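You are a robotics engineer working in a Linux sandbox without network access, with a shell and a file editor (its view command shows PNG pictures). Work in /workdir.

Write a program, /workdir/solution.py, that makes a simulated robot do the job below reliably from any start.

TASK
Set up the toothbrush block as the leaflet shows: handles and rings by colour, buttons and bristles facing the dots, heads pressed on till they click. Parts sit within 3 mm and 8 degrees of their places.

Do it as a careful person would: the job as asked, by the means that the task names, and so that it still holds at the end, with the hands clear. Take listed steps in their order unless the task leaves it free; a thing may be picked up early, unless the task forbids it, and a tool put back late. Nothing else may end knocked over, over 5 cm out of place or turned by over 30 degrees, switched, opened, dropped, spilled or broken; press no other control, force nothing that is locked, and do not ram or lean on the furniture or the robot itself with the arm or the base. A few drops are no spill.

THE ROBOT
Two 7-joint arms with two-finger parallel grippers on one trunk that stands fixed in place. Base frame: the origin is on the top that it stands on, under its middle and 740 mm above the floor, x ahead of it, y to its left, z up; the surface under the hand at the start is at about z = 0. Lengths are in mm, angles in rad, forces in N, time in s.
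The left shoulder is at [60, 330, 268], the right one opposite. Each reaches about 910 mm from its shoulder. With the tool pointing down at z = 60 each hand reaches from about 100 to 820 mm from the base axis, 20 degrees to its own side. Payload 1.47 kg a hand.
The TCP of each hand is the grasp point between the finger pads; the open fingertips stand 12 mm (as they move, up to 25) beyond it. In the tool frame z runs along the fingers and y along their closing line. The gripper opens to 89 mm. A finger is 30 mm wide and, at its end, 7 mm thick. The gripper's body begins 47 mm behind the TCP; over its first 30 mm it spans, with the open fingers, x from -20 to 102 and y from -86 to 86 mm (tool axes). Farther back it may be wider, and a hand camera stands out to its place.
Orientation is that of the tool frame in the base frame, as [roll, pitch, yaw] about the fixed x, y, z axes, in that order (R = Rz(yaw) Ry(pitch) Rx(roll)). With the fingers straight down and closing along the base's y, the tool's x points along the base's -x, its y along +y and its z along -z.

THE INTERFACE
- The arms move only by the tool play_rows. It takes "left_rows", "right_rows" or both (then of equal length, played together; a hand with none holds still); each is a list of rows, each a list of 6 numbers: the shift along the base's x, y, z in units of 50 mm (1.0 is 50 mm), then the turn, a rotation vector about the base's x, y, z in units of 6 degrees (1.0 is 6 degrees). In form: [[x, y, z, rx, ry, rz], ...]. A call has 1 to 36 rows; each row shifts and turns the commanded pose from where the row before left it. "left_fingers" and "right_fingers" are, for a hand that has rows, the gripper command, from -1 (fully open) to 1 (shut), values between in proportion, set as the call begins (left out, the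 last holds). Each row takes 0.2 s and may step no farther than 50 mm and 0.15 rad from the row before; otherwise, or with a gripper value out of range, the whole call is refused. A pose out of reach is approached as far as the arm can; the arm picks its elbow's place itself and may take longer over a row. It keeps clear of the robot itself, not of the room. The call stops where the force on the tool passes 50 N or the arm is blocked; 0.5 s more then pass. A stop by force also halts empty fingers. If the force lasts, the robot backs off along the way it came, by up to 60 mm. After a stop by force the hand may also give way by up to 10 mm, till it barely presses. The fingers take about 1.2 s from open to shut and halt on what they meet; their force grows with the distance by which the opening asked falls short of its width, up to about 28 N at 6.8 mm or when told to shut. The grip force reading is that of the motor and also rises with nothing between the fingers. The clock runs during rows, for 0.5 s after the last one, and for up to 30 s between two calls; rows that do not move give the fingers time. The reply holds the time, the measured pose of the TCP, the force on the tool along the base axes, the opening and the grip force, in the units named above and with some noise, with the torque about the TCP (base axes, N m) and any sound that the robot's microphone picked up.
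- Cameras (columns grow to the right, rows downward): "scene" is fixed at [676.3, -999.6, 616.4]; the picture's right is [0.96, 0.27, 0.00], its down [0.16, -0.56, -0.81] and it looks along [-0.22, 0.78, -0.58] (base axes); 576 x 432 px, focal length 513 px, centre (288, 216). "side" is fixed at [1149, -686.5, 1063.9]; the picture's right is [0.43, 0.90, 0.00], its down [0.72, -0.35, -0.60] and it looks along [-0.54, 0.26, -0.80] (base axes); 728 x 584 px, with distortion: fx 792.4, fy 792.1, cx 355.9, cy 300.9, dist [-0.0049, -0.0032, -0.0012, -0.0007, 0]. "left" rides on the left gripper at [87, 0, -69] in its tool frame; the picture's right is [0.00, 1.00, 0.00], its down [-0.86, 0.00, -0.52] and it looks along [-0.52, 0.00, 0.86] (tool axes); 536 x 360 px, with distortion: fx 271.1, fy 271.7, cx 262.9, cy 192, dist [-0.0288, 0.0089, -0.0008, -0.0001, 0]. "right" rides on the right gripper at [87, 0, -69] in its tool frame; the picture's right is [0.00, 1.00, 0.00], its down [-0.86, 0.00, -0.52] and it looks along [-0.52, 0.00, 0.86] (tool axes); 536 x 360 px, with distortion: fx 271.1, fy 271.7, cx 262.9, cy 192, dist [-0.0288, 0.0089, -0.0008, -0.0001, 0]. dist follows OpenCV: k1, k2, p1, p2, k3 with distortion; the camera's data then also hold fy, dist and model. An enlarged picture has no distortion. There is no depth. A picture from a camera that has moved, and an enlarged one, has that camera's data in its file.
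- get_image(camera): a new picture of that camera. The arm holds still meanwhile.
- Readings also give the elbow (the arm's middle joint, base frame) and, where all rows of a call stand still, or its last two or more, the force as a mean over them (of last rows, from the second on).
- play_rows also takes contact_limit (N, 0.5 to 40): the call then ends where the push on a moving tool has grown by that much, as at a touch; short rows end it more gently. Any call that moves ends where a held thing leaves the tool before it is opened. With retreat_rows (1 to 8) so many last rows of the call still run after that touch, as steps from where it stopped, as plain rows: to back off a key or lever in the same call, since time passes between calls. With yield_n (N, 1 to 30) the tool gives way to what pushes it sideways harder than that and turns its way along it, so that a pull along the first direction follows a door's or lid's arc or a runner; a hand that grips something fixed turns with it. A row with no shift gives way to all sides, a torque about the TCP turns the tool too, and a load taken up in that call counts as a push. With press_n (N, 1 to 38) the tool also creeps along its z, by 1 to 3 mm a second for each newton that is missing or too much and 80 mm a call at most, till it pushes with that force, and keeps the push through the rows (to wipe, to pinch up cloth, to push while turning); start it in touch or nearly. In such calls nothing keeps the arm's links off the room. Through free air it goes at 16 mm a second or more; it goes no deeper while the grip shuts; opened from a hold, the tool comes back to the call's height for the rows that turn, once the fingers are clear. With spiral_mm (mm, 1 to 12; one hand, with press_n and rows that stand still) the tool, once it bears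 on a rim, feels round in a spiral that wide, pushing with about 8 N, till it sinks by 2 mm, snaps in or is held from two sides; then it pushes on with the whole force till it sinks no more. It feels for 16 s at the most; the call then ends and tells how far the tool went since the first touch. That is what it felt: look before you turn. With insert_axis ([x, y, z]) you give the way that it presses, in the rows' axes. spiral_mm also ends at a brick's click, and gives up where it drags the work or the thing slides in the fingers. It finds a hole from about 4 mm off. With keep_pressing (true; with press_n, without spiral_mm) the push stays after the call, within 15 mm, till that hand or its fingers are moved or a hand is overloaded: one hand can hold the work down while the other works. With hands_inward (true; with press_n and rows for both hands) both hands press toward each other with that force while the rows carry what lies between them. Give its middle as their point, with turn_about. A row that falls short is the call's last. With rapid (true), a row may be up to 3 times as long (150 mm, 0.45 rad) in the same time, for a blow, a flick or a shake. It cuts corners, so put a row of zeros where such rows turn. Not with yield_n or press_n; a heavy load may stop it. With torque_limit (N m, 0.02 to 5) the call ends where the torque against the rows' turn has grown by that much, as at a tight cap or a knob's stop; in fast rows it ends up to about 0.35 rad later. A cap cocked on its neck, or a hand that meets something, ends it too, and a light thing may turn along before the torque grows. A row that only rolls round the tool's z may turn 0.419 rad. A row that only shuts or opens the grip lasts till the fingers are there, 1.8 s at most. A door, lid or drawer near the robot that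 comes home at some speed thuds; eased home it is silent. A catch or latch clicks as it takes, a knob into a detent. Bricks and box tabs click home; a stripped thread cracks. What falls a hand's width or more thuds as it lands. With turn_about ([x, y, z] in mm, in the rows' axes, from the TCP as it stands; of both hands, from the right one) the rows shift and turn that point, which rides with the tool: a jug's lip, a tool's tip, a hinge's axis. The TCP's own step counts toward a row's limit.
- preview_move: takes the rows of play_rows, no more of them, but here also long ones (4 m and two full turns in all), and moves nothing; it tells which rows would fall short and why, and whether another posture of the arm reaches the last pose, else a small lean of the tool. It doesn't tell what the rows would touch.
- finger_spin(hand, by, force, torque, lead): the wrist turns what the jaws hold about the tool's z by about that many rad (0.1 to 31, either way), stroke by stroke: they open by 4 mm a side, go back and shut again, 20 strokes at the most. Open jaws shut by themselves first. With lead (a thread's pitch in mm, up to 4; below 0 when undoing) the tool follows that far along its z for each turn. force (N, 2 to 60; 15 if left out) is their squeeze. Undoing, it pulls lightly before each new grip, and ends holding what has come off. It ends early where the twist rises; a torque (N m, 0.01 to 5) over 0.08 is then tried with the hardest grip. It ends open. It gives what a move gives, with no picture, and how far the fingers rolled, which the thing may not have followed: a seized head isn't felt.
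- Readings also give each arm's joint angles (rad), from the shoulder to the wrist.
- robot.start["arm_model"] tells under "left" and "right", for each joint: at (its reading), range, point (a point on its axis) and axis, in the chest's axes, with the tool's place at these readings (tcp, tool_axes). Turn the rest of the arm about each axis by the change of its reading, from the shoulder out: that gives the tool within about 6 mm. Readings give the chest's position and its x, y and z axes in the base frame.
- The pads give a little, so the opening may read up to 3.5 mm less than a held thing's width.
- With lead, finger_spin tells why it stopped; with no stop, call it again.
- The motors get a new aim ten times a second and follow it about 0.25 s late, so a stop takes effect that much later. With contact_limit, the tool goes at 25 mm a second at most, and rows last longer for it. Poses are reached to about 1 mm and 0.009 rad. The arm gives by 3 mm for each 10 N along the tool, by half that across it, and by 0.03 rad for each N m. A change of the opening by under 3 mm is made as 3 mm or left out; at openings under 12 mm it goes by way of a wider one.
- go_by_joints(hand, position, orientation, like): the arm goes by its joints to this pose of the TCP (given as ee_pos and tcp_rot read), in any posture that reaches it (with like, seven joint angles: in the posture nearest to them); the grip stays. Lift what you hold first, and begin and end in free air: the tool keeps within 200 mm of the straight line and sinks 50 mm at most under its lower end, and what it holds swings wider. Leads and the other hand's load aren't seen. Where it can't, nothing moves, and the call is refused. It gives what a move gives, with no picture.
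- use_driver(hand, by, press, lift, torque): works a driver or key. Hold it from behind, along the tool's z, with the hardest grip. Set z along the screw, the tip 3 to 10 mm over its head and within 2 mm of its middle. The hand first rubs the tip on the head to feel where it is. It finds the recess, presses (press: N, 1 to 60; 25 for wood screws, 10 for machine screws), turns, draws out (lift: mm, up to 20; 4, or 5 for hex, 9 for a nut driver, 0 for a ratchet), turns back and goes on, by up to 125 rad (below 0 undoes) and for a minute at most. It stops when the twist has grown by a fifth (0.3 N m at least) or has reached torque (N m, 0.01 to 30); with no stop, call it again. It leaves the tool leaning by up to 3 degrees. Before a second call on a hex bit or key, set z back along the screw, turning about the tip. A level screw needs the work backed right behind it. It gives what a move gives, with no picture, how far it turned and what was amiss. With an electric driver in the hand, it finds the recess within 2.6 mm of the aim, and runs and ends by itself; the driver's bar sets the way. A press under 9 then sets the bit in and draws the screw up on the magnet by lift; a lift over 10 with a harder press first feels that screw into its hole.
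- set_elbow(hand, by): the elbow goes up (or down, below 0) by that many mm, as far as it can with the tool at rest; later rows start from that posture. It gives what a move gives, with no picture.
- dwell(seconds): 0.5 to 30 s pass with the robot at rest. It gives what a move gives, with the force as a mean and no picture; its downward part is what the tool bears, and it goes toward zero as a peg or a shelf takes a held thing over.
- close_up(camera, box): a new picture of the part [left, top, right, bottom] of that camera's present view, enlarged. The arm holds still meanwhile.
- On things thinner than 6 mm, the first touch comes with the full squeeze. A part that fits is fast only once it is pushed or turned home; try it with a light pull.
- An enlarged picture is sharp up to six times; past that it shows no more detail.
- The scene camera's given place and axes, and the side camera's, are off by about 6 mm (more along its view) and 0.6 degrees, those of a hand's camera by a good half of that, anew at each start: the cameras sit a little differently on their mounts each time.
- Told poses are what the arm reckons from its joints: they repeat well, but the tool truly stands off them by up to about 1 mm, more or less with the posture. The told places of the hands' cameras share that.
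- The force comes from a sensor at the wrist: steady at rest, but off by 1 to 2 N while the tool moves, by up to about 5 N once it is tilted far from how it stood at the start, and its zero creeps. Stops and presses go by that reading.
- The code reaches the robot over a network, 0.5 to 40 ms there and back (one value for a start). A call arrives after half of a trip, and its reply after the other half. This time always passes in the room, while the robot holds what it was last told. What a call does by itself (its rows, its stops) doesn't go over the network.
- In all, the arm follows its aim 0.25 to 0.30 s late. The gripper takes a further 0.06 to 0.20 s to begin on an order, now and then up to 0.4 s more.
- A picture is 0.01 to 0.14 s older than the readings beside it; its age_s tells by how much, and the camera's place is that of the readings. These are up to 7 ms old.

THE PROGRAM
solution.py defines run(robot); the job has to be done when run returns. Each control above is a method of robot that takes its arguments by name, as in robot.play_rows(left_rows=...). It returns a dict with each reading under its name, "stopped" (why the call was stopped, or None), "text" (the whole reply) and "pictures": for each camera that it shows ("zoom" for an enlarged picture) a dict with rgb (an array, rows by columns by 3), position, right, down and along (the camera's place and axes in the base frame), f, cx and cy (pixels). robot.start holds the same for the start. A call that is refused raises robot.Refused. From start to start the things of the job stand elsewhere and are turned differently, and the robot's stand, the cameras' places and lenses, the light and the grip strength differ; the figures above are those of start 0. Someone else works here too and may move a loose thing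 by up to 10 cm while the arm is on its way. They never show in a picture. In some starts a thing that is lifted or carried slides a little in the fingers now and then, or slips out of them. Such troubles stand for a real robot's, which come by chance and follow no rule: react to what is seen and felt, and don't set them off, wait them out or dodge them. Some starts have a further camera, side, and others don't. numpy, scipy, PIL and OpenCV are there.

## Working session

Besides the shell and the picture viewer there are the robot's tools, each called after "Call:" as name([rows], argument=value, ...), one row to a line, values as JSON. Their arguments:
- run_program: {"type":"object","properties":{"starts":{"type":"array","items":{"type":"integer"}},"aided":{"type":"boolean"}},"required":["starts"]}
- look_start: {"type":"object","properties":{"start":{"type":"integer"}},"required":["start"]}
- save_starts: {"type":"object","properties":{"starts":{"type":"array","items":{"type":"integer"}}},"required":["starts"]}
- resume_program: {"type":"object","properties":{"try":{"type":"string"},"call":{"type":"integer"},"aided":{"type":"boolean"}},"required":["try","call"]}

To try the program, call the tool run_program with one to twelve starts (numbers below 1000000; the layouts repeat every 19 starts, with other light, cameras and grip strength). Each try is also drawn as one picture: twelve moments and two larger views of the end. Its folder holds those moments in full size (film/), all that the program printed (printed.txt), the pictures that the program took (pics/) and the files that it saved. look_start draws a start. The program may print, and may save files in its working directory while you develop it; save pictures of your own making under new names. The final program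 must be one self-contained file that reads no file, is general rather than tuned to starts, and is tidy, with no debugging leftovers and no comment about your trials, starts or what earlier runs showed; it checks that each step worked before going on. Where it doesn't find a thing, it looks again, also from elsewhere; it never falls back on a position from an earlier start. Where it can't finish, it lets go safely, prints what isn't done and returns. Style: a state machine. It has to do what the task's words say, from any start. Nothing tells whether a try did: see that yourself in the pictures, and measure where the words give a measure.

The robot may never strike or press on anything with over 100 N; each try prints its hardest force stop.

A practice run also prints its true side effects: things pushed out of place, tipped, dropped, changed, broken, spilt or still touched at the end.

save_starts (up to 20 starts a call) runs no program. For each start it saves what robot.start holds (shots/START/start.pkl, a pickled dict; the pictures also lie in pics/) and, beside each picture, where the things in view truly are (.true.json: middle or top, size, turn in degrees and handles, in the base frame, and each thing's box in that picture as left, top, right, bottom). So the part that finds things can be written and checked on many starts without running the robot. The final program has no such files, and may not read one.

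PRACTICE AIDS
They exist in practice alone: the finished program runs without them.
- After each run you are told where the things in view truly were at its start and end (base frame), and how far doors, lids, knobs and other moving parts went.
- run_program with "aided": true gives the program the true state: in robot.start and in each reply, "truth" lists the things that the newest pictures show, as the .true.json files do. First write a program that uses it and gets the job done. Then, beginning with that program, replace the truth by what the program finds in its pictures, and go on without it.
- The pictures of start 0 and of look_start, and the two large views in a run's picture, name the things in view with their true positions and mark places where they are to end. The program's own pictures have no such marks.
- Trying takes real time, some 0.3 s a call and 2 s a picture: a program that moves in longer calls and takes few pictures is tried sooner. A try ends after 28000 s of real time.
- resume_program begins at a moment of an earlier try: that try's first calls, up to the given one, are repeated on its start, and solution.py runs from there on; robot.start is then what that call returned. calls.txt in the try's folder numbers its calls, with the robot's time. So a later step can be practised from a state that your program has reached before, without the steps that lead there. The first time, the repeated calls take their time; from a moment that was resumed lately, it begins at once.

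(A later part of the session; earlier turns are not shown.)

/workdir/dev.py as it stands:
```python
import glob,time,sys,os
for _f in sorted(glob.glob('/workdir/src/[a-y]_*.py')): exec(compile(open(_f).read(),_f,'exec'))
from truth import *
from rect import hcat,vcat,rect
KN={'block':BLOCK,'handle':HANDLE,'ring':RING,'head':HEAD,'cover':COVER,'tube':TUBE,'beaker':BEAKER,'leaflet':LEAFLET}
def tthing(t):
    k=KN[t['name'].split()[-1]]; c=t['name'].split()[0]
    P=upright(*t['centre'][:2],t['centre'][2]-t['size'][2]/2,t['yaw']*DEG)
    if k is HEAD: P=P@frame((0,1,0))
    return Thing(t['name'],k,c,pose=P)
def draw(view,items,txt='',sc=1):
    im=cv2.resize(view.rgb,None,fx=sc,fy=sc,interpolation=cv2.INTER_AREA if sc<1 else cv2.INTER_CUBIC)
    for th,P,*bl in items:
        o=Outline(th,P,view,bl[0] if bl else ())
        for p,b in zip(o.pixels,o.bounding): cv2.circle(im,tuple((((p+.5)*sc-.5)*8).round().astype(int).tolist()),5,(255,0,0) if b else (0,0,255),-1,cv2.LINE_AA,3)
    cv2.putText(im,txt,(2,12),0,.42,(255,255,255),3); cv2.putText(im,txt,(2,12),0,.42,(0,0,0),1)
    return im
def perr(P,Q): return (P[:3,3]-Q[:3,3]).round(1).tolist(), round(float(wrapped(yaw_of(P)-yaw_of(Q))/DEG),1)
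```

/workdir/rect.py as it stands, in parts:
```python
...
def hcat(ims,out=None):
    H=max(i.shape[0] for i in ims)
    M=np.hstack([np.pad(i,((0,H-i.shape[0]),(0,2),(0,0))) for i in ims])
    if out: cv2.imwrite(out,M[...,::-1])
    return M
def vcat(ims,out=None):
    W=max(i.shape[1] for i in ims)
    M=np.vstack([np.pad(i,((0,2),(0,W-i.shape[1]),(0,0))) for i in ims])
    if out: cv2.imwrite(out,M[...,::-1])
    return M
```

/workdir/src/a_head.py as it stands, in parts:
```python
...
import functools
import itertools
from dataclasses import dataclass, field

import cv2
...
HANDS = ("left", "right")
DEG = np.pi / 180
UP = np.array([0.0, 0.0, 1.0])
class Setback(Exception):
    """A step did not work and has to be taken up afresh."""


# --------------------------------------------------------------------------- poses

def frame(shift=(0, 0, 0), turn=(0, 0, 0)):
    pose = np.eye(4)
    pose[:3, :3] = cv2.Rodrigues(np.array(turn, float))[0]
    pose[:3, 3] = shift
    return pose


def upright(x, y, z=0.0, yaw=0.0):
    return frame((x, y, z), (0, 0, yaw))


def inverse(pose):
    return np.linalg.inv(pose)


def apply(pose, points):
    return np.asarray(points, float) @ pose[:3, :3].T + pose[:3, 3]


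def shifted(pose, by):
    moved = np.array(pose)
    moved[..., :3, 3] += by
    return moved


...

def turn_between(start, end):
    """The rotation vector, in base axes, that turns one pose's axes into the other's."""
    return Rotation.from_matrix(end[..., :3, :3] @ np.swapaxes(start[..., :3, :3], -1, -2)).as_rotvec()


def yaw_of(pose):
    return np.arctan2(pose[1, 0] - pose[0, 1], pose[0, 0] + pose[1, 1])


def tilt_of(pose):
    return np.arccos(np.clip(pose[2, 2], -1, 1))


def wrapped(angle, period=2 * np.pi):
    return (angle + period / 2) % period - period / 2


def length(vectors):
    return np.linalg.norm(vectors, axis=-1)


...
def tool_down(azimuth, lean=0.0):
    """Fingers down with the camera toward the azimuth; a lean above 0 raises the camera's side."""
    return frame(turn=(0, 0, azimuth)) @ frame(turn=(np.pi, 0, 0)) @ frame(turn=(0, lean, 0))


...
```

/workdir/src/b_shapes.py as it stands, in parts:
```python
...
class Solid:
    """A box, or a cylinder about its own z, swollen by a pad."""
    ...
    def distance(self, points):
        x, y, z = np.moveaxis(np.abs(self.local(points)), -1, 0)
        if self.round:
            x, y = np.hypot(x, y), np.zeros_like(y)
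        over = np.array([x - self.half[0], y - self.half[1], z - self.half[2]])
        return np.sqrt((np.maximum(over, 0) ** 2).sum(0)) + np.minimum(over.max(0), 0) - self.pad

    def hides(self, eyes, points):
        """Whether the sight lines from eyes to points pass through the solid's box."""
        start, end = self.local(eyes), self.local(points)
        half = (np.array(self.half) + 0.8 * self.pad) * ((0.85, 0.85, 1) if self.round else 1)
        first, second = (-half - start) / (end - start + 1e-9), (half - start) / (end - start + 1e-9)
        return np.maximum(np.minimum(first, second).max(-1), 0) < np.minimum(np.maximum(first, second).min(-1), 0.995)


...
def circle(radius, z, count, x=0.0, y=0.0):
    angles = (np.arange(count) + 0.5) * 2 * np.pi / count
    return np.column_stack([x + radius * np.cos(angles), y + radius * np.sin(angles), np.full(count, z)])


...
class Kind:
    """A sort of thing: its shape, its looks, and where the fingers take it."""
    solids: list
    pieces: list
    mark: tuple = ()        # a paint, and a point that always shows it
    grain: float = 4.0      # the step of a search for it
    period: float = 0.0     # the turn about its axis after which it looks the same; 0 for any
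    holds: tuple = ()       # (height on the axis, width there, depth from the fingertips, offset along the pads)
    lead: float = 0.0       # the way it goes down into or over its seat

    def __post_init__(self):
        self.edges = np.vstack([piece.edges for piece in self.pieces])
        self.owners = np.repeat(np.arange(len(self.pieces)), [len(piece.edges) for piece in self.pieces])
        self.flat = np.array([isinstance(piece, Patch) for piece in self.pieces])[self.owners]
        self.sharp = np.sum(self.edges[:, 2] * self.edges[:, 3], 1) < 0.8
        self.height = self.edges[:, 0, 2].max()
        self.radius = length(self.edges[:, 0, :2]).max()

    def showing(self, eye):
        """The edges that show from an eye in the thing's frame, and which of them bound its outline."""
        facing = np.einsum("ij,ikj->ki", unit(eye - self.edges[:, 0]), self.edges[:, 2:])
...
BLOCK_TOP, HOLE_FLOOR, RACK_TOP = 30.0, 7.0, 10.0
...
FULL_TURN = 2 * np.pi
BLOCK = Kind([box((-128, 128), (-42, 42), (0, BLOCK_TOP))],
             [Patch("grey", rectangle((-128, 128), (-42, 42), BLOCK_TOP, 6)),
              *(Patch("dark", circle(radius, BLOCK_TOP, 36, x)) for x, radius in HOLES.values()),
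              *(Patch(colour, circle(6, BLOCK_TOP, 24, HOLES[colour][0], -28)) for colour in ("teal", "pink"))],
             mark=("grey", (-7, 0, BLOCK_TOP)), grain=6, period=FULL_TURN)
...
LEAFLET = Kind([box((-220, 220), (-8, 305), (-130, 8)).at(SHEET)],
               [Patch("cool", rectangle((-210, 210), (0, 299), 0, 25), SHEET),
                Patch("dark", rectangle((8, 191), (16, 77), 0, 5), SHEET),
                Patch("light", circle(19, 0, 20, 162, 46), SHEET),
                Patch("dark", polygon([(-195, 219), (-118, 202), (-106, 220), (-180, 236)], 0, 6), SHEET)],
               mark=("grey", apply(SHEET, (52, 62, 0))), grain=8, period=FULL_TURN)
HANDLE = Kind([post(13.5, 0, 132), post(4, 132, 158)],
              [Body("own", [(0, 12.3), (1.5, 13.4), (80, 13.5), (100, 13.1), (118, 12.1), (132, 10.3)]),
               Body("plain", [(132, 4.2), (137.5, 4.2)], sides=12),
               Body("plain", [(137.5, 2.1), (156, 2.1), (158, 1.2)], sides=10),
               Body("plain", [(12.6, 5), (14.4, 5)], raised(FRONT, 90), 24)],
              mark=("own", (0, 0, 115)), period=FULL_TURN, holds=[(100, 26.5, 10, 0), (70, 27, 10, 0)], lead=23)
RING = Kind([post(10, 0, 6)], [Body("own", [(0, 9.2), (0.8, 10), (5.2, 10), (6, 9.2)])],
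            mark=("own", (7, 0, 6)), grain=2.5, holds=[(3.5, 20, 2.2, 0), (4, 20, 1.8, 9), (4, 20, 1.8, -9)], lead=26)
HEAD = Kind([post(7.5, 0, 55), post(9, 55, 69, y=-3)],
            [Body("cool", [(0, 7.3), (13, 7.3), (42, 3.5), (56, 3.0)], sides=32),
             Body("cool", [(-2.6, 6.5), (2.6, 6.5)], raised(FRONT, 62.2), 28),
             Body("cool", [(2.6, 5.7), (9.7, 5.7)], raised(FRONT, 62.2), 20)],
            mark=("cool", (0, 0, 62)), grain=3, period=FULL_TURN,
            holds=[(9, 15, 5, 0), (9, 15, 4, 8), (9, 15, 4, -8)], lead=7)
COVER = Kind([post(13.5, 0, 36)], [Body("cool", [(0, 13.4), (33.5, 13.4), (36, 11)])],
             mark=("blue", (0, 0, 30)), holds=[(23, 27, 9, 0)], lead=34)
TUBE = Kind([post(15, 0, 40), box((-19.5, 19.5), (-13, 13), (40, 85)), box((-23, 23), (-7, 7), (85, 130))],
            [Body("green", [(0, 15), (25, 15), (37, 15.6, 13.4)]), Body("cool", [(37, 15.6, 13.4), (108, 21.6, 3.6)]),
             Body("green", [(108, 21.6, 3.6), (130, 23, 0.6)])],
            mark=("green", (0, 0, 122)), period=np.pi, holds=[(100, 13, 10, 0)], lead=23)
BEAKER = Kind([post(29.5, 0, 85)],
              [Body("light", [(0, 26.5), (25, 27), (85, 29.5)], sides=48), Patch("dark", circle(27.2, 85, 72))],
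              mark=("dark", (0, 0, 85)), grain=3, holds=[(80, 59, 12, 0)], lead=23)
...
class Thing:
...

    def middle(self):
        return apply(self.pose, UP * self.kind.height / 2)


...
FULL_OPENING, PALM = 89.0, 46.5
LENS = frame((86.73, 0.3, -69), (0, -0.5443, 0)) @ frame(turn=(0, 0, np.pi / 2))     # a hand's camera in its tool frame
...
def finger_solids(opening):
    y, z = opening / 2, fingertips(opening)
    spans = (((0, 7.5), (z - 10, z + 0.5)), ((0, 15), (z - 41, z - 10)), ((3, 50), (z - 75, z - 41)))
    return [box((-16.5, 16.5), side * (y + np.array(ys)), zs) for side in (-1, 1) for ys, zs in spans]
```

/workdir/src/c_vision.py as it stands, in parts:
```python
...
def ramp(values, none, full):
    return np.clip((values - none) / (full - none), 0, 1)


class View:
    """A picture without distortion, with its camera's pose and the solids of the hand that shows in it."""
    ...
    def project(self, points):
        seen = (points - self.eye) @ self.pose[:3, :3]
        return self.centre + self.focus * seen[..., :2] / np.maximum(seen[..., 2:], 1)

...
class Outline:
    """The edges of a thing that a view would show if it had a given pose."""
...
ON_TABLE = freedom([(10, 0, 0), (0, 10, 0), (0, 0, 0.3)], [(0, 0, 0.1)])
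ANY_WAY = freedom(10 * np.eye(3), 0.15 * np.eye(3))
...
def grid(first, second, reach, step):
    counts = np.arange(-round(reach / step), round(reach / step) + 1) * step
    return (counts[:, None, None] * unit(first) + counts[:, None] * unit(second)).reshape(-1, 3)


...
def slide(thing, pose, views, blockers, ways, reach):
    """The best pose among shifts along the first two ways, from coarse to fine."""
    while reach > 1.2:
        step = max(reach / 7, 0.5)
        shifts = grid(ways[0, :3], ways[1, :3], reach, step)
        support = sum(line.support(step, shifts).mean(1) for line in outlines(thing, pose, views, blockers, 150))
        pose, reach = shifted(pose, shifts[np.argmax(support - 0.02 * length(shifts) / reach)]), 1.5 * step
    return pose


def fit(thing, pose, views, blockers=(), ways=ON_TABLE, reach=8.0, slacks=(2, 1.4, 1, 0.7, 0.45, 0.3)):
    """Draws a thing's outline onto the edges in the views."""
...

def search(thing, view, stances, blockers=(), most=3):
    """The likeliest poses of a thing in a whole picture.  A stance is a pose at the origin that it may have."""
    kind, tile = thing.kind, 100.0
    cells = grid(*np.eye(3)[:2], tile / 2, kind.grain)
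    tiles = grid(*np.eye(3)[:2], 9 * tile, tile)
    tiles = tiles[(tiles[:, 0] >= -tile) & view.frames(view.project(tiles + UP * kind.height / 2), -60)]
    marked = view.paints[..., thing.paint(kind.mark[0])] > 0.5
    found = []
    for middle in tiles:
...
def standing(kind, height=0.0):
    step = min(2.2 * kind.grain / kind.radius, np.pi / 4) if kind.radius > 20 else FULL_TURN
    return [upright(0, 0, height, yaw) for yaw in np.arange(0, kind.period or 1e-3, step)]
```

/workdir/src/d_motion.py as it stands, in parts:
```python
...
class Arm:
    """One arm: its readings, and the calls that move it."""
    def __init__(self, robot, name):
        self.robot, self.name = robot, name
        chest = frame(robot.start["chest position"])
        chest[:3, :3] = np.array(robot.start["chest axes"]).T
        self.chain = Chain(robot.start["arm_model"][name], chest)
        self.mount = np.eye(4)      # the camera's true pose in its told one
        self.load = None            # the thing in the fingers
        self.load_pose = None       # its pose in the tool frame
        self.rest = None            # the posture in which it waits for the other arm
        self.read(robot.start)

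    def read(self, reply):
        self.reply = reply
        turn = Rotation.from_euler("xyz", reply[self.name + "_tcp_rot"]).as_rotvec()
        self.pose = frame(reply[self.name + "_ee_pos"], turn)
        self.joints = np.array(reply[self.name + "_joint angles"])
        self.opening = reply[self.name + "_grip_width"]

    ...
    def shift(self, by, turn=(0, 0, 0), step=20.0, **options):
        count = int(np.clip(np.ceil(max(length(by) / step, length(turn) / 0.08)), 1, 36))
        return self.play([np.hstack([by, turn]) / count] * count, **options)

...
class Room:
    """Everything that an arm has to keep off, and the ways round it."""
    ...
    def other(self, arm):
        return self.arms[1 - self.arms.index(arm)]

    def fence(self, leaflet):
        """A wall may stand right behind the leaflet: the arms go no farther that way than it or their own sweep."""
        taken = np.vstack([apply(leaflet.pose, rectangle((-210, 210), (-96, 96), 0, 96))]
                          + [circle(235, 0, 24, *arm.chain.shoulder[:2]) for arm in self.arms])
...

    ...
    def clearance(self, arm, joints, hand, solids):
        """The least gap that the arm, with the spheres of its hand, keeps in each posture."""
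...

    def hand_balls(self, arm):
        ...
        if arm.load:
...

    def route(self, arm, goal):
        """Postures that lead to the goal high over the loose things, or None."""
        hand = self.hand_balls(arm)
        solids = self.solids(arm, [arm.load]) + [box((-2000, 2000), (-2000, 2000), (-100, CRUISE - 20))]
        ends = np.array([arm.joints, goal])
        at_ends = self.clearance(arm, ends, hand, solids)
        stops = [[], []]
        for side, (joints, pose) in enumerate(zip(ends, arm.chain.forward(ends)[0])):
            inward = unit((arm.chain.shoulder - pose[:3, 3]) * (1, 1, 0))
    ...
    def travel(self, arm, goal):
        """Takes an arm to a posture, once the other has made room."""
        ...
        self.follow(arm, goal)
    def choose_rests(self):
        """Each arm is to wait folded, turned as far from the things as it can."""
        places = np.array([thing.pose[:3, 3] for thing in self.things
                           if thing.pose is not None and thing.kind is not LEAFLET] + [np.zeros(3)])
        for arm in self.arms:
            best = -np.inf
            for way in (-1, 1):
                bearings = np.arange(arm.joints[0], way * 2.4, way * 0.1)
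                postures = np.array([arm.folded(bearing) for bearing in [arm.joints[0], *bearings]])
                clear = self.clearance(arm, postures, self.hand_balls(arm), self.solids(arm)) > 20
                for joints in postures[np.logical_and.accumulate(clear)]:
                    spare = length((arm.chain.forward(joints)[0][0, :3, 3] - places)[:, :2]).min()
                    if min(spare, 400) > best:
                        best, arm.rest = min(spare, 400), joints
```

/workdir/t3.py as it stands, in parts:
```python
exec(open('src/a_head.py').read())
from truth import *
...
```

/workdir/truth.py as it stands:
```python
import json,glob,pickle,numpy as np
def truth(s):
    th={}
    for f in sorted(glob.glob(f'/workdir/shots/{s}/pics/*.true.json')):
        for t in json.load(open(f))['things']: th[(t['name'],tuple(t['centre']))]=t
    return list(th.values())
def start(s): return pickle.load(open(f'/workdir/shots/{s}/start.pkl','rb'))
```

```bash
cd /workdir; python3 - <<'E'
s=open('src/a_head.py').read()
s=s.replace("import itertools\n","import itertools\nimport time\n")
s=s.replace('''def tilt_of(pose):''','''def azimuth_of(vectors):
    return np.arctan2(vectors[..., 1], vectors[..., 0])


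def tilt_of(pose):''')
s=s.replace('''def turn_between(''','''def spun(pose, by):
    return pose @ frame(turn=by * UP)


def turn_between(''')
open('src/a_head.py','w').write(s)
s=open('src/b_shapes.py').read()
s=s.replace('''    holds: tuple = () ''','''    telling: int = 0        # the pieces from this one on show how it is turned about its axis
    holds: tuple = () ''')
s=s.replace('''mark=("own", (0, 0, 115)), period=FULL_TURN, holds''','''mark=("own", (0, 0, 115)), period=FULL_TURN, telling=3, holds''')
s=s.replace('''grain=3, period=FULL_TURN,
''','''grain=3, period=FULL_TURN, telling=1,
''')
s=s.replace('''        self.radius = length(self.edges[:, 0, :2]).max()
''','''        self.radius = length(self.edges[:, 0, :2]).max()
        diagonals = np.array(list(itertools.product((-1, 1), repeat=3)))
        self.corners = self.edges[(self.edges[:, 0] @ diagonals.T).argmax(0), 0]
''')
s=s.replace('''    def middle(self):''','''    def corners(self):
        return apply(self.pose, self.kind.corners)

    def middle(self):''')
open('src/b_shapes.py','w').write(s)
s=open('src/c_vision.py').read()
s=s.replace('''def search(thing''','''def best_spin(thing, pose, views, blockers=()):
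    """The pose, turned about the thing's axis as the pictures show it, and how many edges bear that out."""
    poses = [spun(pose, turn) for turn in np.arange(0, thing.kind.period, 6 * DEG)]
    counts = [sum((line.support(1.0)[0] - 0.3) @ (line.bounding & (line.owners >= thing.kind.telling))
                  for line in outlines(thing, turned, views, blockers)) for turned in poses]
    return poses[np.argmax(counts)], max(counts)


def search(thing''')
s=s.replace('''        support = sum(line.support(step, shifts).mean(1) for line in outlines(thing, pose, views, blockers, 150))
''','''        support = sum(line.support(step, shifts).mean(1) for line in outlines(thing, pose, views, blockers, 150))
''')
open('src/c_vision.py','w').write(s)
s=open('src/d_motion.py').read()
s=s.replace('''        self.load = None  ''','''        self.calibrated = False
        self.load = None  ''')
open('src/d_motion.py','w').write(s)
E
cat > src/e_eyes.py <<'E'


# --------------------------------------------------------------------------- looking

def in_sight(tools, points, blockers, opening):
    """Which of the points (m, 3) a hand's camera sees from each tool pose (n, 4, 4)."""
    local = (points - tools[:, None, :3, 3]) @ tools[:, :3, :3]
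    x, y, z = np.moveaxis(apply(inverse(LENS), local), -1, 0)
    seen = (np.abs(x) < 0.88 * z) & (np.abs(y) < 0.56 * z)
    for solid in finger_solids(opening):
        seen &= ~solid.hides(LENS[:3, 3], local)
    for solid in blockers:
        rows, columns = np.nonzero(seen)
        seen[rows, columns] = ~solid.hides((tools @ LENS)[rows, :3, 3], points[columns])
    return seen


class Eyes:
    """Takes the hands' cameras to where they see the things, and measures the things."""

    def __init__(self, robot, room):
        self.robot, self.room = robot, room

    def fixed(self):
        cameras = [camera for camera in self.robot.start["pictures"] if camera not in HANDS]
        return [View(self.robot.get_image(camera=camera)["pictures"][camera]) for camera in cameras]

    def wide(self, arm):
        time.sleep(0.3)
        return View(self.robot.get_image(camera=arm.name)["pictures"][arm.name], arm.mount, arm.opening)

    def zoom(self, arm, points, margin):
        """An enlarged picture of the points, with a margin in mm round them."""
        picture = self.robot.start["pictures"][arm.name]
        size = np.array(picture["rgb"].shape[1::-1])
        seen = apply(inverse(arm.pose @ LENS @ arm.mount), points)
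        pixels = picture["f"] * np.vstack([(seen[:, :2] + side) / np.maximum(seen[:, 2:], 20) for side in (-margin, margin)])
        pixels = np.clip(pixels + (picture["cx"], picture["cy"]), 0, size)
        half = size / 2 * np.clip((np.ptp(pixels, axis=0) / size).max(), 1 / 6, 0.95)
        middle = np.clip((pixels.min(0) + pixels.max(0)) / 2, half, size - half)
        time.sleep(0.3)
        reply = self.robot.close_up(camera=arm.name, box=np.hstack([middle - half, middle + half]).tolist())
        return View(reply["pictures"]["zoom"], arm.mount, arm.opening)

    def face(self, arm, thing, earlier=(), toward=None, elevation=55 * DEG):
        """Takes a camera to where it sees a thing, from another side than the earlier views or from a given one."""
        middle, tools, costs = thing.middle(), [], []
        sides = np.array([azimuth_of(view.eye - middle) for view in earlier])
        for azimuth, steep, height, aside in itertools.product(
                np.arange(0, 360, 15) * DEG, np.array([33, 45, 56, 68]) * DEG, (280, 350, 430), (0, -0.55, 0.55)):
            eye = middle + (height - middle[2]) * (np.cos(azimuth) / np.tan(steep), np.sin(azimuth) / np.tan(steep), 1) * np.ones(3)
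            tool = tool_down(azimuth + aside)
            tools.append(shifted(tool, eye - apply(tool, LENS[:3, 3])))
            costs.append(length(eye - middle) / 200 + 1.5 * abs(steep - elevation) + 0.5 * abs(aside)
                         + (0 if toward is None else wrapped(azimuth - toward) ** 2)
                         + np.sum(np.maximum(2.0 - np.abs(wrapped(azimuth - sides)), 0) ** 2))
        tools, solids = np.array(tools), self.room.solids(arm, [thing, arm.load])
        costs = np.array(costs) + 6 * (1 - in_sight(tools, thing.corners(), solids, arm.opening).mean(1))
        self.go_to_cheapest(arm, *self.room.stations(arm, tools), costs)

    def go_to_cheapest(self, arm, postures, usable, costs):
        costs = costs + 0.1 * length(postures - arm.joints)
        for index in np.flatnonzero(usable)[np.argsort(costs[usable])][:8]:
            if self.room.route(arm, postures[index]) is not None:
                self.room.travel(arm, postures[index])
                return
        raise Setback(f"the {arm.name} camera has no place to look from")

    def calibrate(self, arm, block):
        """Finds how a hand's camera sits on its mount, from views of the block from several sides."""
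        views, blockers = [], self.room.solids(arm, [block])
        for _ in range(4):
            self.face(arm, block, views, elevation=68 * DEG)
            views.append(self.zoom(arm, block.corners(), 15 if views else 45))
            seen = fit(block, block.pose, views[-1:], blockers, reach=35, slacks=(4, 3, 2))
            if seen.painted < 0.45:
                raise Lost(block)
            block.pose = seen.pose
        poses = [fit(block, block.pose, [view], blockers, ANY_WAY, reach=20, slacks=(3, 2, 1.4, 1, 0.7, 0.5)).pose
                 for view in views]
        lines = [Outline(block, pose, view, blockers, 60) for pose, view in zip(poses, views)]

        def misses(values):
            found = [values[:6] / (40, 40, 40, 0.07, 0.07, 0.07)]
            for pose, line in zip(poses, lines):
                line.view.pose = line.view.told @ frame(values[:3], values[3:6])
                points = apply(upright(*values[6:8], 0, values[8]) @ inverse(pose), line.points)
                found.append((line.view.project(points) - line.pixels).ravel() / line.scale / 30)
            return np.hstack(found)

        best = least_squares(misses, [*np.zeros(6), *block.pose[:2, 3], yaw_of(block.pose)], x_scale="jac")
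        if np.sqrt(np.mean(best.fun[6:] ** 2)) * 30 > 1.2:
            raise Setback("the views of the block do not agree")
        arm.mount, arm.calibrated = frame(best.x[:3], best.x[3:6]), True
        block.pose = upright(*best.x[6:8], 0, best.x[8])
        return best

    def spot_large(self, thing, views):
        """Finds the leaflet or the block in whole pictures."""
        stances = [pose for pose in standing(thing.kind) if thing.kind is BLOCK or pose[0, 1] > -0.2]
        blockers = [solid for other in self.room.things for solid in other.solids()]
        fits = [fit(thing, pose, [view], reach=12, slacks=(6, 4, 3, 2))
                for view in views for _, pose in search(thing, view, stances, blockers)]
        fits = [seen for seen in fits if seen.share > 0.45 and seen.worth > 1.36]
        if fits:
            thing.pose = max(fits, key=lambda seen: seen.worth + 0.5 * seen.share).pose

    def spot_part(self, arm, view, thing, stances):
        """Looks for a part in a whole picture, and makes sure of it in an enlarged one."""
        blockers = self.room.solids(arm, [thing])
        for support, pose in search(thing, view, stances, blockers):
            if support > 0.38:
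                close = self.zoom(arm, apply(pose, thing.kind.corners), 14)
                seen = self.recognise(thing, pose, [close], blockers)
                if self.plausible(thing, seen):
                    thing.pose = seen.pose
                    return

    def recognise(self, thing, pose, views, blockers, ways=ON_TABLE, reach=10.0):
        seen = fit(thing, pose, views, blockers, ways, reach)
        if thing.kind.period:
            seen = fit(thing, best_spin(thing, seen.pose, views, blockers)[0], views, blockers, ways, 2)
        return seen

    def plausible(self, thing, seen):
        middle = apply(seen.pose, UP * thing.kind.height / 2)
        taken = any(solid.distance(middle) < 2 for other in self.room.things if other is not thing for solid in other.solids())
        return not taken and seen.share > 0.6 and seen.worth > 1.3

    def lookouts(self, near):
        """Goes from one place to the next that shows most of the table not yet seen; yields the arm that looks."""
        cells = grid(*np.eye(3)[:2], 900, 60) + 15 * UP
        shoulders = np.array([arm.chain.shoulder for arm in self.room.arms])
        cells = cells[(cells[:, 0] > -70) & (length(cells[:, None, :2] - shoulders[:, :2]).min(1) < 800)]
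        wanted = np.exp(-length(cells - near) / 250)
        for _ in range(14):
            offers = []
            for arm in self.room.arms:
                places = np.vstack([circle(radius, 340, count, *arm.chain.shoulder[:2])
                                    for radius, count in ((250, 10), (390, 14), (530, 18))])
                tools = np.array([shifted(tool_down(azimuth), place) for place in places[places[:, 0] > 40]
                                  for azimuth in np.arange(0, 360, 45) * DEG])
                postures, usable = self.room.stations(arm, tools)
                clear = ramp(length(cells - (tools @ LENS)[:, None, :3, 3]), 800, 520) * usable[:, None]
                clear[usable] *= in_sight(tools[usable], cells, self.room.solids(arm), arm.opening)
                offers.append(((clear @ wanted).max() * (1 if arm.calibrated else 0.4), arm, postures, usable, clear))
            gain, arm, postures, usable, clear = max(offers, key=lambda offer: offer[0])
            self.go_to_cheapest(arm, postures, usable, -5 * clear @ wanted / gain)
            wanted *= 1 - 0.85 * clear[np.argmin(length(postures - arm.joints))]
            yield arm
E
python3 - <<'E'
s=open('/workdir/src/e_eyes.py').read()
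s=s.replace("(height - middle[2]) * (np.cos(azimuth) / np.tan(steep), np.sin(azimuth) / np.tan(steep), 1) * np.ones(3)","(height - middle[2]) * (UP + np.array([np.cos(azimuth), np.sin(azimuth), 0]) / np.tan(steep))")
open('/workdir/src/e_eyes.py','w').write(s)
s=open('/workdir/src/a_head.py').read()
s=s.replace('''afresh."""
''','''afresh."""


class Lost(Setback):
    """A thing is not where it was thought to be."""

    def __init__(self, thing):
        super().__init__(f"the {thing.name} is not where it was expected")
        self.thing = thing
''')
open('/workdir/src/a_head.py','w').write(s)
s=open('/workdir/src/d_motion.py').read()
s=s.replace('''    def route(self''','''    def stations(self, arm, tools):
        """Postures for tool poses, and which of them the arm can take up with room to spare."""
        postures, usable = arm.postures(tools)
        usable[usable] = self.clearance(arm, postures[usable], self.hand_balls(arm), self.solids(arm, [arm.load])) > 22
        return postures, usable

    def route(self''')
s=s.replace("min(spare, 400)","min(spare, 340)")
open('/workdir/src/d_motion.py','w').write(s)
E
cat > x_survey.py <<'E'


import pickle, traceback
TRUTH={}
def nearest_truth(thing,pose):
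    key=thing.name.split()[-1]
    c=[t for t in TRUTH.values() if t['name'].endswith(key) and (not thing.colour or t['name'].startswith(thing.colour))]
    if not c: return None
    t=min(c,key=lambda t:length(np.array(t['centre'])-pose[:3,3]))
    P=upright(*t['centre'][:2],t['foot_top_z'][0],t['yaw']*DEG)
    return P@frame((0,1,0)) if thing.kind is HEAD else P
def terr(thing,pose):
    P=nearest_truth(thing,pose)
    if P is None: return 'no truth'
    return '%s y%.1f t%.1f'%((pose[:3,3]-P[:3,3]).round(1).tolist(), wrapped(yaw_of(pose)-yaw_of(P),thing.kind.period or 1e-9)/DEG, tilt_of(pose)/DEG)
class Spy:
    def __init__(s,r): s.r=r; s.start=r.start; s.Refused=r.Refused; s.note(r.start)
    def note(s,rep):
        for t in rep.get('truth',()): TRUTH[t['name'],tuple(t['centre'])]=t
    def __getattr__(s,n):
        def f(**k):
            rep=getattr(s.r,n)(**k); s.note(rep); return rep
        return f
LOG=[]
def slim(v):
    return {k:x for k,x in v.__dict__.items() if k not in('tones','paints','fingers')}|{'fingers':[f.__dict__ for f in v.fingers]}
_rec=Eyes.recognise
def rec(self,thing,pose,views,blockers,ways=ON_TABLE,reach=10.):
    f=_rec(self,thing,pose,views,blockers,ways,reach)
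    LOG.append(dict(name=thing.name,colour=thing.colour,pose=pose,views=[slim(v) for v in views],blockers=[b.__dict__ for b in blockers],ways=ways,reach=reach,out=f.pose,true=nearest_truth(thing,f.pose)))
    print('  rec',len(LOG)-1,thing.name,len(views),'p%.2f s%.2f sh%.2f'%(f.painted,f.sharp,f.share),terr(thing,f.pose))
    return f
Eyes.recognise=rec
def run(robot):
    robot=Spy(robot); t0=time.time()
    try:
        arms=[Arm(robot,h) for h in HANDS]
        leaflet,block=Thing('leaflet',LEAFLET),Thing('block',BLOCK)
        parts=[Thing(c+' '+n,k,c) for n,k in(('handle',HANDLE),('ring',RING)) for c in('teal','pink')]+[Thing(n,k) for n,k in(('tube',TUBE),('beaker',BEAKER),('cover',COVER),('cover',COVER),('head',HEAD),('head',HEAD))]
        room=Room(arms,[leaflet,block]+parts); eyes=Eyes(robot,room)
        views=[View(p,opening=FULL_OPENING if c in HANDS else None) for c,p in robot.start['pictures'].items()]
        for th in(leaflet,block): eyes.spot_large(th,views); print(th.name,terr(th,th.pose),time.time()-t0)
        for a in arms: a.shift(UP*max(350-a.pose[2,3],5))
        room.fence(leaflet); room.choose_rests(); print([a.rest.round(2) for a in arms])
        arm=min(arms,key=lambda a:length(a.chain.shoulder-block.pose[:3,3]))
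        b=eyes.calibrate(arm,block); print('mount',b.x[:3].round(1),(b.x[3:6]*1000).round(1),'rms',np.sqrt(np.mean(b.fun[6:]**2))*30,terr(block,block.pose),time.time()-t0)
        for a in eyes.lookouts(block.pose[:3,3]):
            print('look',a.name,a.pose[:3,3].round(),a.joints.round(1),round(time.time()-t0))
            v=eyes.wide(a)
            for th in parts:
                if th.pose is None: eyes.spot_part(a,v,th,standing(th.kind,RACK_TOP*(th.kind is HEAD)))
            if all(th.pose is not None for th in parts): break
        for th in parts:
            if th.pose is None: print('MISSING',th.name); continue
            views=[]
            for i in range(3 if th.kind is HANDLE else 2):
                eyes.face(arm,th,views); views.append(eyes.zoom(arm,th.corners(),14))
            print(th.name,[(round(azimuth_of(v.eye-th.middle())/DEG),round(length(v.eye-th.middle()))) for v in views],round(time.time()-t0))
            th.pose=eyes.recognise(th,th.pose,views,room.solids(arm,[th]),ANY_WAY).pose
    except Exception: print(traceback.format_exc())
    pickle.dump(LOG,open('log.pkl','wb')); print(' '*3000)
E
cat src/[a-y]_*.py x_survey.py > solution.py; python3 -c "import solution"
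```

```text
(no output)
```

Call:
run_program(starts=[0,7], aided=true)

```text
start 0: the program ran to its end; ended at 189 s after 123 calls; force stops 0; side effects: none; picture: runs/010_start0/film.png
truly, at the start (base frame, mm): toothbrush block middle [425.0, -259.0, 15.0], turned -46.0 degrees; teal toothbrush handle middle [275.0, -232.0, 79.0], turned -19.0 degrees; teal marker ring middle [673.0, -488.0, 3.0], turned -168.0 degrees; brush cover middle [617.0, -299.0, 18.0], turned -72.0 degrees; pink toothbrush handle middle [178.0, -194.0, 79.0], turned -92.0 degrees; pink marker ring middle [703.0, -529.0, 3.0], turned 134.0 degrees; brush cover middle [749.0, -458.0, 18.0], turned 25.0 degrees; rinsing beaker middle [318.0, -379.0, 43.0], turned -4.0 degrees; mint toothpaste tube middle [442.0, -113.0, 65.0], turned -166.0 degrees; brush head middle [505.0, -421.0, 44.0], turned -75.0 degrees; brush head middle [541.0, -457.0, 44.0], turned -10.0 degrees; leaflet middle [599.0, -25.0, 133.0], turned -46.0 degrees
truly, at the end (base frame, mm): toothbrush block middle [425.0, -259.0, 15.0], turned -46.0 degrees; teal toothbrush handle middle [275.0, -232.0, 79.0], turned -19.0 degrees; teal marker ring middle [673.0, -488.0, 3.0], turned -168.0 degrees; brush cover middle [617.0, -299.0, 18.0], turned -72.0 degrees; pink toothbrush handle middle [178.0, -194.0, 79.0], turned -92.0 degrees; pink marker ring middle [703.0, -529.0, 3.0], turned 134.0 degrees; brush cover middle [749.0, -458.0, 18.0], turned 25.0 degrees; rinsing beaker middle [318.0, -379.0, 43.0], turned -4.0 degrees; mint toothpaste tube middle [442.0, -113.0, 65.0], turned -166.0 degrees; brush head middle [505.0, -421.0, 44.0], turned -75.0 degrees; brush head middle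 [541.0, -457.0, 44.0], turned -10.0 degrees; leaflet middle [599.0, -25.0, 133.0], turned -46.0 degrees

start 7: the program ran to its end; ended at 214 s after 134 calls; force stops 0; side effects: none; picture: runs/010_start7/film.png
truly, at the start (base frame, mm): toothbrush block middle [306.0, 354.0, 15.0], turned 163.0 degrees; teal toothbrush handle middle [458.0, 477.0, 79.0], turned -99.0 degrees; teal marker ring middle [110.0, 61.0, 13.0], turned -131.0 degrees; brush cover middle [20.0, 189.0, 18.0], turned -1.0 degrees; pink toothbrush handle middle [500.0, 430.0, 79.0], turned -141.0 degrees; pink marker ring middle [42.0, 69.0, 9.0], turned -9.0 degrees; brush cover middle [314.0, -2.0, 18.0], turned 70.0 degrees; rinsing beaker middle [166.0, 241.0, 43.0], turned 147.0 degrees; mint toothpaste tube middle [360.0, 531.0, 65.0], turned 128.0 degrees; brush head middle [180.0, 167.0, 44.0], turned -165.0 degrees; brush head middle [144.0, 131.0, 44.0], turned -100.0 degrees; leaflet middle [594.0, 185.0, 133.0], turned -144.0 degrees
truly, at the end (base frame, mm): toothbrush block middle [306.0, 354.0, 15.0], turned 163.0 degrees; teal toothbrush handle middle [458.0, 477.0, 79.0], turned -99.0 degrees; teal marker ring middle [110.0, 61.0, 13.0], turned -131.0 degrees; brush cover middle [20.0, 189.0, 18.0], turned -1.0 degrees; pink toothbrush handle middle [500.0, 430.0, 79.0], turned -141.0 degrees; pink marker ring middle [42.0, 69.0, 9.0], turned -9.0 degrees; brush cover middle [314.0, -2.0, 18.0], turned 70.0 degrees; rinsing beaker middle [166.0, 241.0, 43.0], turned 147.0 degrees; mint toothpaste tube middle [360.0, 531.0, 65.0], turned 128.0 degrees; brush head middle [180.0, 167.0, 44.0], turned -165.0 degrees; brush head middle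 [144.0, 131.0, 44.0], turned -100.0 degrees
```

```bash
cd /workdir; cat runs/010_start0/printed.txt runs/010_start7/printed.txt | cut -c1-200 | grep -v '^ *$'
```

```text
leaflet [1.0, -3.9, -0.0] y0.0 t0.0 9.06768274307251
block [6.2, -1.0, -0.0] y0.2 t0.0 30.692089557647705
[array([ 0.41, -0.79,  0.  ,  2.19,  0.  ,  1.74,  1.57]), array([-1.05, -0.79,  0.  ,  2.19,  0.  ,  1.74,  1.57])]
mount [ 1.2 -2.9  0.2] [-0.4  1.   1.7] rms 0.13184698386843852 [0.2, -0.1, 0.0] y-0.1 t0.0 57.737096071243286
look right [ 582. -238.  340.] [ 0.2  0.2  0.   1.5 -0.   1.5 -0.6] 60
  rec 0 pink handle 1 p0.80 s0.92 sh1.00 [-0.8, 0.7, 0.0] y-35.4 t0.0
  rec 1 teal ring 1 p0.33 s0.12 sh1.00 [-418.3, 251.6, -0.0] y-0.0 t0.0
  rec 2 teal ring 1 p0.20 s0.15 sh0.67 [-539.5, 243.2, -0.0] y-0.0 t0.0
  rec 3 teal ring 1 p0.86 s0.78 sh1.00 [0.5, 0.8, 0.0] y0.0 t0.0
  rec 4 pink ring 1 p0.92 s0.80 sh1.00 [-0.1, 0.5, 0.0] y-0.0 t0.0
  rec 5 tube 1 p0.79 s0.52 sh1.00 [-0.2, 1.0, 0.0] y-0.1 t0.0
  rec 6 cover 1 p0.78 s0.65 sh1.00 [0.0, 0.2, -0.0] y-0.0 t0.0
  rec 7 cover 1 p0.61 s0.65 sh1.00 [-0.2, 0.4, -0.0] y-0.0 t0.0
  rec 8 cover 1 p0.83 s0.80 sh0.69 [0.0, 0.2, -0.0] y-0.0 t0.0
  rec 9 head 1 p0.40 s0.31 sh0.69 [-230.0, 183.5, 0.0] y158.7 t0.0
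  rec 10 head 1 p0.29 s0.19 sh0.83 [-291.3, 192.0, -0.0] y81.2 t0.0
  rec 11 head 1 p0.29 s0.21 sh0.62 [147.7, 215.9, -0.0] y112.3 t0.0
  rec 12 head 1 p0.41 s0.21 sh0.65 [-232.9, 183.2, 0.0] y153.6 t0.0
  rec 13 head 1 p0.29 s0.15 sh0.80 [-293.0, 191.8, -0.0] y135.2 t0.0
  rec 14 head 1 p0.27 s0.27 sh0.62 [147.1, 216.7, -0.0] y111.7 t0.0
look right [ 298. -253.  340.] [ 0.3 -0.8 -0.   2.4 -0.   1.6  0.3] 80
  rec 15 teal handle 1 p0.56 s0.69 sh1.00 [0.1, 0.4, 0.1] y-179.6 t0.0
  rec 16 beaker 1 p0.83 s0.75 sh1.00 [-0.2, -0.2, 0.0] y-0.0 t0.0
  rec 17 cover 1 p0.68 s0.48 sh1.00 [-342.1, 67.9, 0.0] y-0.0 t0.0
  rec 18 cover 1 p0.57 s0.33 sh1.00 [-383.4, 75.8, 0.0] y-0.0 t0.0
  rec 19 head 1 p0.50 s0.31 sh1.00 [-254.0, 203.2, -0.0] y-97.8 t0.0
  rec 20 head 1 p0.47 s0.31 sh1.00 [-266.1, 186.3, 0.0] y-168.3 t0.0
  rec 21 head 1 p0.32 s0.25 sh0.46 [-222.7, 38.5, 0.0] y123.1 t0.0
  rec 22 head 1 p0.52 s0.21 sh1.00 [-254.8, 202.5, -0.0] y-99.7 t0.0
  rec 23 head 1 p0.48 s0.34 sh1.00 [-266.1, 186.3, 0.0] y-167.6 t0.0
  rec 24 head 1 p0.32 s0.27 sh0.47 [-222.7, 38.4, -0.0] y123.5 t0.0
look right [ 239. -829.  339.] [-1.2  0.2 -0.1  1.5  0.   1.5  0.3] 95
  rec 25 cover 1 p0.97 s0.94 sh0.78 [1.4, 0.5, -0.0] y0.0 t0.0
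  rec 26 cover 1 p0.23 s0.15 sh0.69 [-286.9, 79.8, 0.0] y-0.0 t0.0
  rec 27 head 1 p0.30 s0.14 sh1.00 [154.0, -42.9, -0.0] y-26.5 t0.0
  rec 28 head 1 p0.37 s0.20 sh1.00 [58.2, -100.7, 0.0] y33.3 t0.0
  rec 29 head 1 p0.00 s0.00 sh0.00 [-489.0, 39.9, 0.0] y75.0 t0.0
  rec 30 head 1 p0.30 s0.16 sh1.00 [155.3, -41.4, -0.0] y-13.9 t0.0
  rec 31 head 1 p0.33 s0.21 sh1.00 [61.6, -100.1, -0.0] y4.5 t0.0
  rec 32 head 1 p0.00 s0.00 sh0.00 [-489.0, 39.9, 0.0] y75.0 t0.0
look right [228.  20. 339.] [ 1.1 -0.3  0.   2.  -0.   1.4  1.9] 110
  rec 33 head 1 p0.29 s0.13 sh0.32 [-469.5, 697.4, -0.0] y-128.8 t0.0
  rec 34 head 1 p0.29 s0.21 sh0.71 [-118.1, 478.4, 0.0] y-59.9 t0.0
  rec 35 head 1 p0.21 s0.18 sh0.92 [-377.6, 741.1, 0.0] y20.8 t0.0
  rec 36 head 1 p0.00 s0.00 sh0.00 [-475.0, 700.3, -0.0] y-111.1 t0.0
  rec 37 head 1 p0.29 s0.23 sh0.89 [-119.9, 476.6, -0.0] y120.2 t0.0
  rec 38 head 1 p0.23 s0.16 sh0.91 [-378.2, 740.9, 0.0] y19.4 t0.0
look right [ 581. -423.  340.] [-0.1  0.2 -0.   1.5  0.   1.5  2.2] 120
  rec 39 cover 1 p0.87 s0.72 sh1.00 [0.2, 0.4, -0.0] y0.0 t0.0
  rec 40 head 1 p0.87 s0.75 sh1.00 [0.5, 0.5, -0.0] y0.2 t0.0
  rec 41 head 1 p0.90 s0.77 sh1.00 [0.3, 0.8, -0.0] y-0.0 t0.0
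look right [  61. -580.  340.] [-1.5 -0.8 -0.   2.4 -0.   1.6  0.8] 127
  rec 42 teal handle 1 p0.63 s0.71 sh1.00 [-0.1, -0.7, -0.0] y2.8 t0.0
teal handle [(-46, 243), (75, 243), (180, 243)] 136
  rec 43 teal handle 3 p0.47 s0.84 sh1.00 [-0.1, 0.1, 0.6] y7.3 t0.0
pink handle [(135, 242), (15, 242), (-91, 216)] 144
  rec 44 pink handle 3 p0.67 s0.70 sh1.00 [0.5, 0.3, 0.3] y-3.6 t0.1
teal ring [(179, 334), (-75, 334)] 151
  rec 45 teal ring 2 p0.97 s0.89 sh1.00 [0.6, 0.7, 0.2] y-0.0 t1.9
pink ring [(-105, 334), (75, 334)] 156
  rec 46 pink ring 2 p0.99 s0.79 sh1.00 [0.4, -0.3, 0.1] y-0.0 t2.2
tube [(89, 260), (-30, 259)] 162
  rec 47 tube 2 p0.77 s0.69 sh1.00 [-0.2, 0.7, 0.7] y0.4 t0.3
beaker [(-60, 287), (60, 287)] 166
  rec 48 beaker 2 p0.71 s0.72 sh1.00 [0.2, -0.8, 0.8] y0.0 t0.4
cover [(119, 316), (-120, 316)] 173
  rec 49 cover 2 p0.91 s0.65 sh1.00 [0.2, 0.0, 0.3] y0.0 t0.4
cover [(-75, 316), (30, 316)] 177
  rec 50 cover 2 p0.87 s0.70 sh1.00 [-0.4, 0.4, 0.5] y-0.0 t0.3
head [(15, 284), (-105, 284)] 182
  rec 51 head 2 p0.79 s0.80 sh1.00 [-0.3, 0.4, 0.1] y-0.7 t0.4
head [(-105, 284), (15, 284)] 186
  rec 52 head 2 p0.79 s0.78 sh1.00 [0.2, 0.2, -0.2] y0.5 t0.4
leaflet [1.0, 0.2, -0.0] y0.1 t0.0 7.920903444290161
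block [4.5, 1.6, 0.0] y0.3 t0.0 23.816850185394287
[array([-1.67, -0.79,  0.  ,  2.19, -0.  ,  1.74,  1.57]), array([ 0.41, -0.79,  0.  ,  2.19, -0.  ,  1.74,  1.57])]
mount [ 1.2 -0.8 -4.5] [-0.8 -2.   1.5] rms 0.16850490051473566 [0.2, 0.1, 0.0] y-0.1 t0.0 48.23746848106384
look left [440. 243. 340.] [ 0.2 -0.3  0.   2.   0.   1.4 -0.6] 50
  rec 0 teal handle 1 p0.37 s0.70 sh0.91 [1.5, 0.9, -0.0] y20.6 t0.0
  rec 1 pink handle 1 p0.79 s0.83 sh1.00 [1.5, 0.8, 0.0] y-82.2 t0.0
  rec 2 teal ring 1 p0.96 s0.57 sh1.00 [-8.7, -1.7, -10.0] y-0.0 t0.0
  rec 3 pink ring 1 p0.31 s0.23 sh1.00 [2.0, -2.0, 3.0] y-0.0 t0.0
  rec 4 tube 1 p0.63 s0.49 sh1.00 [0.6, 1.8, 0.0] y0.4 t0.0
  rec 5 tube 1 p0.58 s0.29 sh0.85 [96.8, -37.7, 0.0] y0.2 t0.0
  rec 6 tube 1 p0.25 s0.22 sh1.00 [105.9, -78.0, -0.0] y18.5 t0.0
  rec 7 beaker 1 p0.71 s0.71 sh0.81 [0.3, 0.8, -0.0] y0.0 t0.0
  rec 8 cover 1 p0.93 s0.62 sh1.00 [-0.6, 0.1, -0.0] y-0.0 t0.0
  rec 9 cover 1 p0.94 s0.52 sh1.00 [0.7, 1.2, -0.0] y0.0 t0.0
  rec 10 head 1 p0.45 s0.31 sh1.00 [279.3, 372.2, -0.0] y70.1 t0.0
  rec 11 head 1 p0.75 s0.67 sh1.00 [0.6, 1.0, 0.0] y-13.2 t0.0
  rec 12 head 1 p0.48 s0.24 sh1.00 [278.4, 375.0, 0.0] y78.9 t0.0
  rec 13 head 1 p0.71 s0.72 sh1.00 [0.7, 0.9, -0.0] y-2.9 t0.0
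look left [ 61. 720. 340.] [-1.5 -0.3 -0.   2.  -0.   1.4  0.8] 71
  rec 14 teal handle 1 p0.68 s0.50 sh0.73 [10.8, -7.7, -0.0] y63.2 t0.0
  rec 15 teal handle 1 p0.65 s0.50 sh0.88 [-0.9, -0.0, -0.0] y-4.3 t0.0
  rec 16 tube 1 p0.59 s0.46 sh1.00 [-0.4, 0.4, 0.0] y-3.6 t0.0
  rec 17 tube 1 p0.51 s0.43 sh1.00 [-1.2, 0.2, -0.0] y-11.8 t0.0
  rec 18 tube 1 p0.25 s0.21 sh0.93 [109.9, -54.1, 0.0] y5.9 t0.0
look left [400. -76. 340.] [ 0.8  0.2  0.   1.5 -0.   1.5  1.7] 82
  rec 19 pink ring 1 p0.29 s0.26 sh1.00 [0.2, -0.4, 3.0] y0.0 t0.0
look left [581. 422. 340.] [-0.1  0.2 -0.   1.5  0.   1.5 -1. ] 87
  rec 20 teal handle 1 p0.41 s0.61 sh0.88 [1.0, 0.6, 0.0] y-121.8 t0.0
  rec 21 tube 1 p0.30 s0.21 sh0.89 [103.9, -46.5, 0.0] y27.7 t0.0
  rec 22 tube 1 p0.55 s0.23 sh0.95 [78.6, -40.1, -0.0] y56.5 t0.0
  rec 23 tube 1 p0.38 s0.29 sh0.65 [116.9, -65.0, -0.0] y-14.7 t0.0
look left [400. -75. 340.] [ 0.8  0.2  0.   1.5 -0.   1.5 -0.7] 95
  rec 24 pink ring 1 p0.40 s0.25 sh1.00 [-2.3, 2.9, 3.0] y0.0 t0.0
  rec 25 pink ring 1 p0.68 s0.63 sh0.74 [462.3, 355.7, 3.0] y-0.0 t0.0
look left [240. 827. 340.] [-1.2  0.2 -0.   1.5  0.   1.5  0.3] 102
  rec 26 tube 1 p0.71 s0.44 sh1.00 [-0.6, 0.6, 0.0] y1.4 t0.0
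  rec 27 tube 1 p0.37 s0.23 sh1.00 [-9.7, 27.1, -0.0] y3.1 t0.0
look left [229. -21. 340.] [ 1.1 -0.3 -0.   2.  -0.   1.4  1.1] 109
  rec 28 pink ring 1 p0.34 s0.23 sh1.00 [2.6, -1.0, 3.0] y-0.0 t0.0
look left [517. 596. 340.] [-0.5  0.2 -0.   1.5  0.   1.5  1. ] 114
  rec 29 teal handle 1 p0.53 s0.73 sh1.00 [0.3, 0.5, 0.0] y-15.0 t0.0
  rec 30 pink ring 1 p0.69 s0.73 sh0.40 [460.3, 365.3, 3.0] y-0.0 t0.0
  rec 31 tube 1 p0.61 s0.55 sh1.00 [0.2, 0.1, -0.0] y-0.8 t0.0
  rec 32 tube 1 p0.59 s0.38 sh1.00 [92.1, -73.6, 0.0] y-16.9 t0.0
  rec 33 tube 1 p0.27 s0.14 sh1.00 [109.2, -43.9, 0.0] y8.8 t0.0
look left [400. -76. 340.] [ 0.8  0.2  0.   1.5 -0.   1.5  2.4] 123
look left [ 60. 580. 340.] [-1.5 -0.8 -0.   2.4 -0.   1.6  0.8] 127
look left [401. -74. 340.] [ 0.8  0.2  0.1  1.5 -0.   1.5 -2.3] 132
look left [518. 594. 340.] [-0.5  0.2 -0.   1.5  0.   1.5 -2.9] 135
look left [207. 128. 340.] [ 0.9 -0.8  0.   2.4  0.   1.6  1.7] 139
  rec 34 pink ring 1 p0.49 s0.32 sh1.00 [-1.3, -2.2, 3.0] y-0.0 t0.0
look right [ 298. -252.  340.] [ 0.3 -0.8 -0.   2.4 -0.   1.6 -2. ] 146
MISSING teal handle
pink handle [(119, 247), (0, 247), (-120, 246)] 157
  rec 35 pink handle 3 p0.76 s0.80 sh1.00 [1.1, 0.5, 0.7] y-0.2 t0.1
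teal ring [(120, 338), (-90, 338)] 165
  rec 36 teal ring 2 p0.56 s0.37 sh1.00 [0.4, 7.1, -9.9] y-0.0 t5.7
MISSING pink ring
MISSING tube
beaker [(-60, 290), (30, 291)] 169
  rec 37 beaker 2 p0.95 s0.76 sh1.00 [0.2, -0.2, 0.1] y0.0 t0.2
cover [(75, 320), (-61, 321)] 175
  rec 38 cover 2 p0.89 s0.73 sh1.00 [-0.7, -0.4, 0.1] y-0.0 t0.4
cover [(-75, 320), (165, 321)] 181
  rec 39 cover 2 p0.93 s0.69 sh1.00 [-0.6, -0.3, -0.2] y-0.0 t0.1
head [(-151, 289), (-30, 289)] 186
  rec 40 head 2 p0.84 s0.75 sh1.00 [0.3, -0.0, -0.1] y1.0 t0.5
head [(-45, 289), (-166, 288)] 190
  rec 41 head 2 p0.81 s0.66 sh1.00 [0.2, -0.4, -0.4] y0.7 t0.3
```

```bash
cd /workdir; cat >> dev.py <<'E'
def mkview(d):
    v=View.__new__(View); v.__dict__.update(d); v.fingers=[Solid(**f) for f in d['fingers']]; return v
def load(run):
    L=pickle.load(open(f'/workdir/runs/{run}/log.pkl','rb'))
    for e in L:
        e['views']=[mkview(v) for v in e['views']]; e['blockers']=[Solid(**b) for b in e['blockers']]
        e['thing']=Thing(e['name'],KN.get(e['name'].split()[-1],RACK),e['colour'])
    return L
def show(L,idx,out='pics/m.png',cols=3,key='out',sc=1):
    ims=[draw(v,[(L[i]['thing'],L[i][key],L[i]['blockers'])],f"{i} {L[i]['name']}",sc) for i in idx for v in L[i]['views']]
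    vcat([hcat(ims[i:i+cols]) for i in range(0,len(ims),cols)],out)
E
python3 - <<'E'
from dev import *
A=load('010_start0'); B=load('010_start7')
show(A+B,[43,44,47,53+34],sc=1.2)
E
```

```text
(no output)
```

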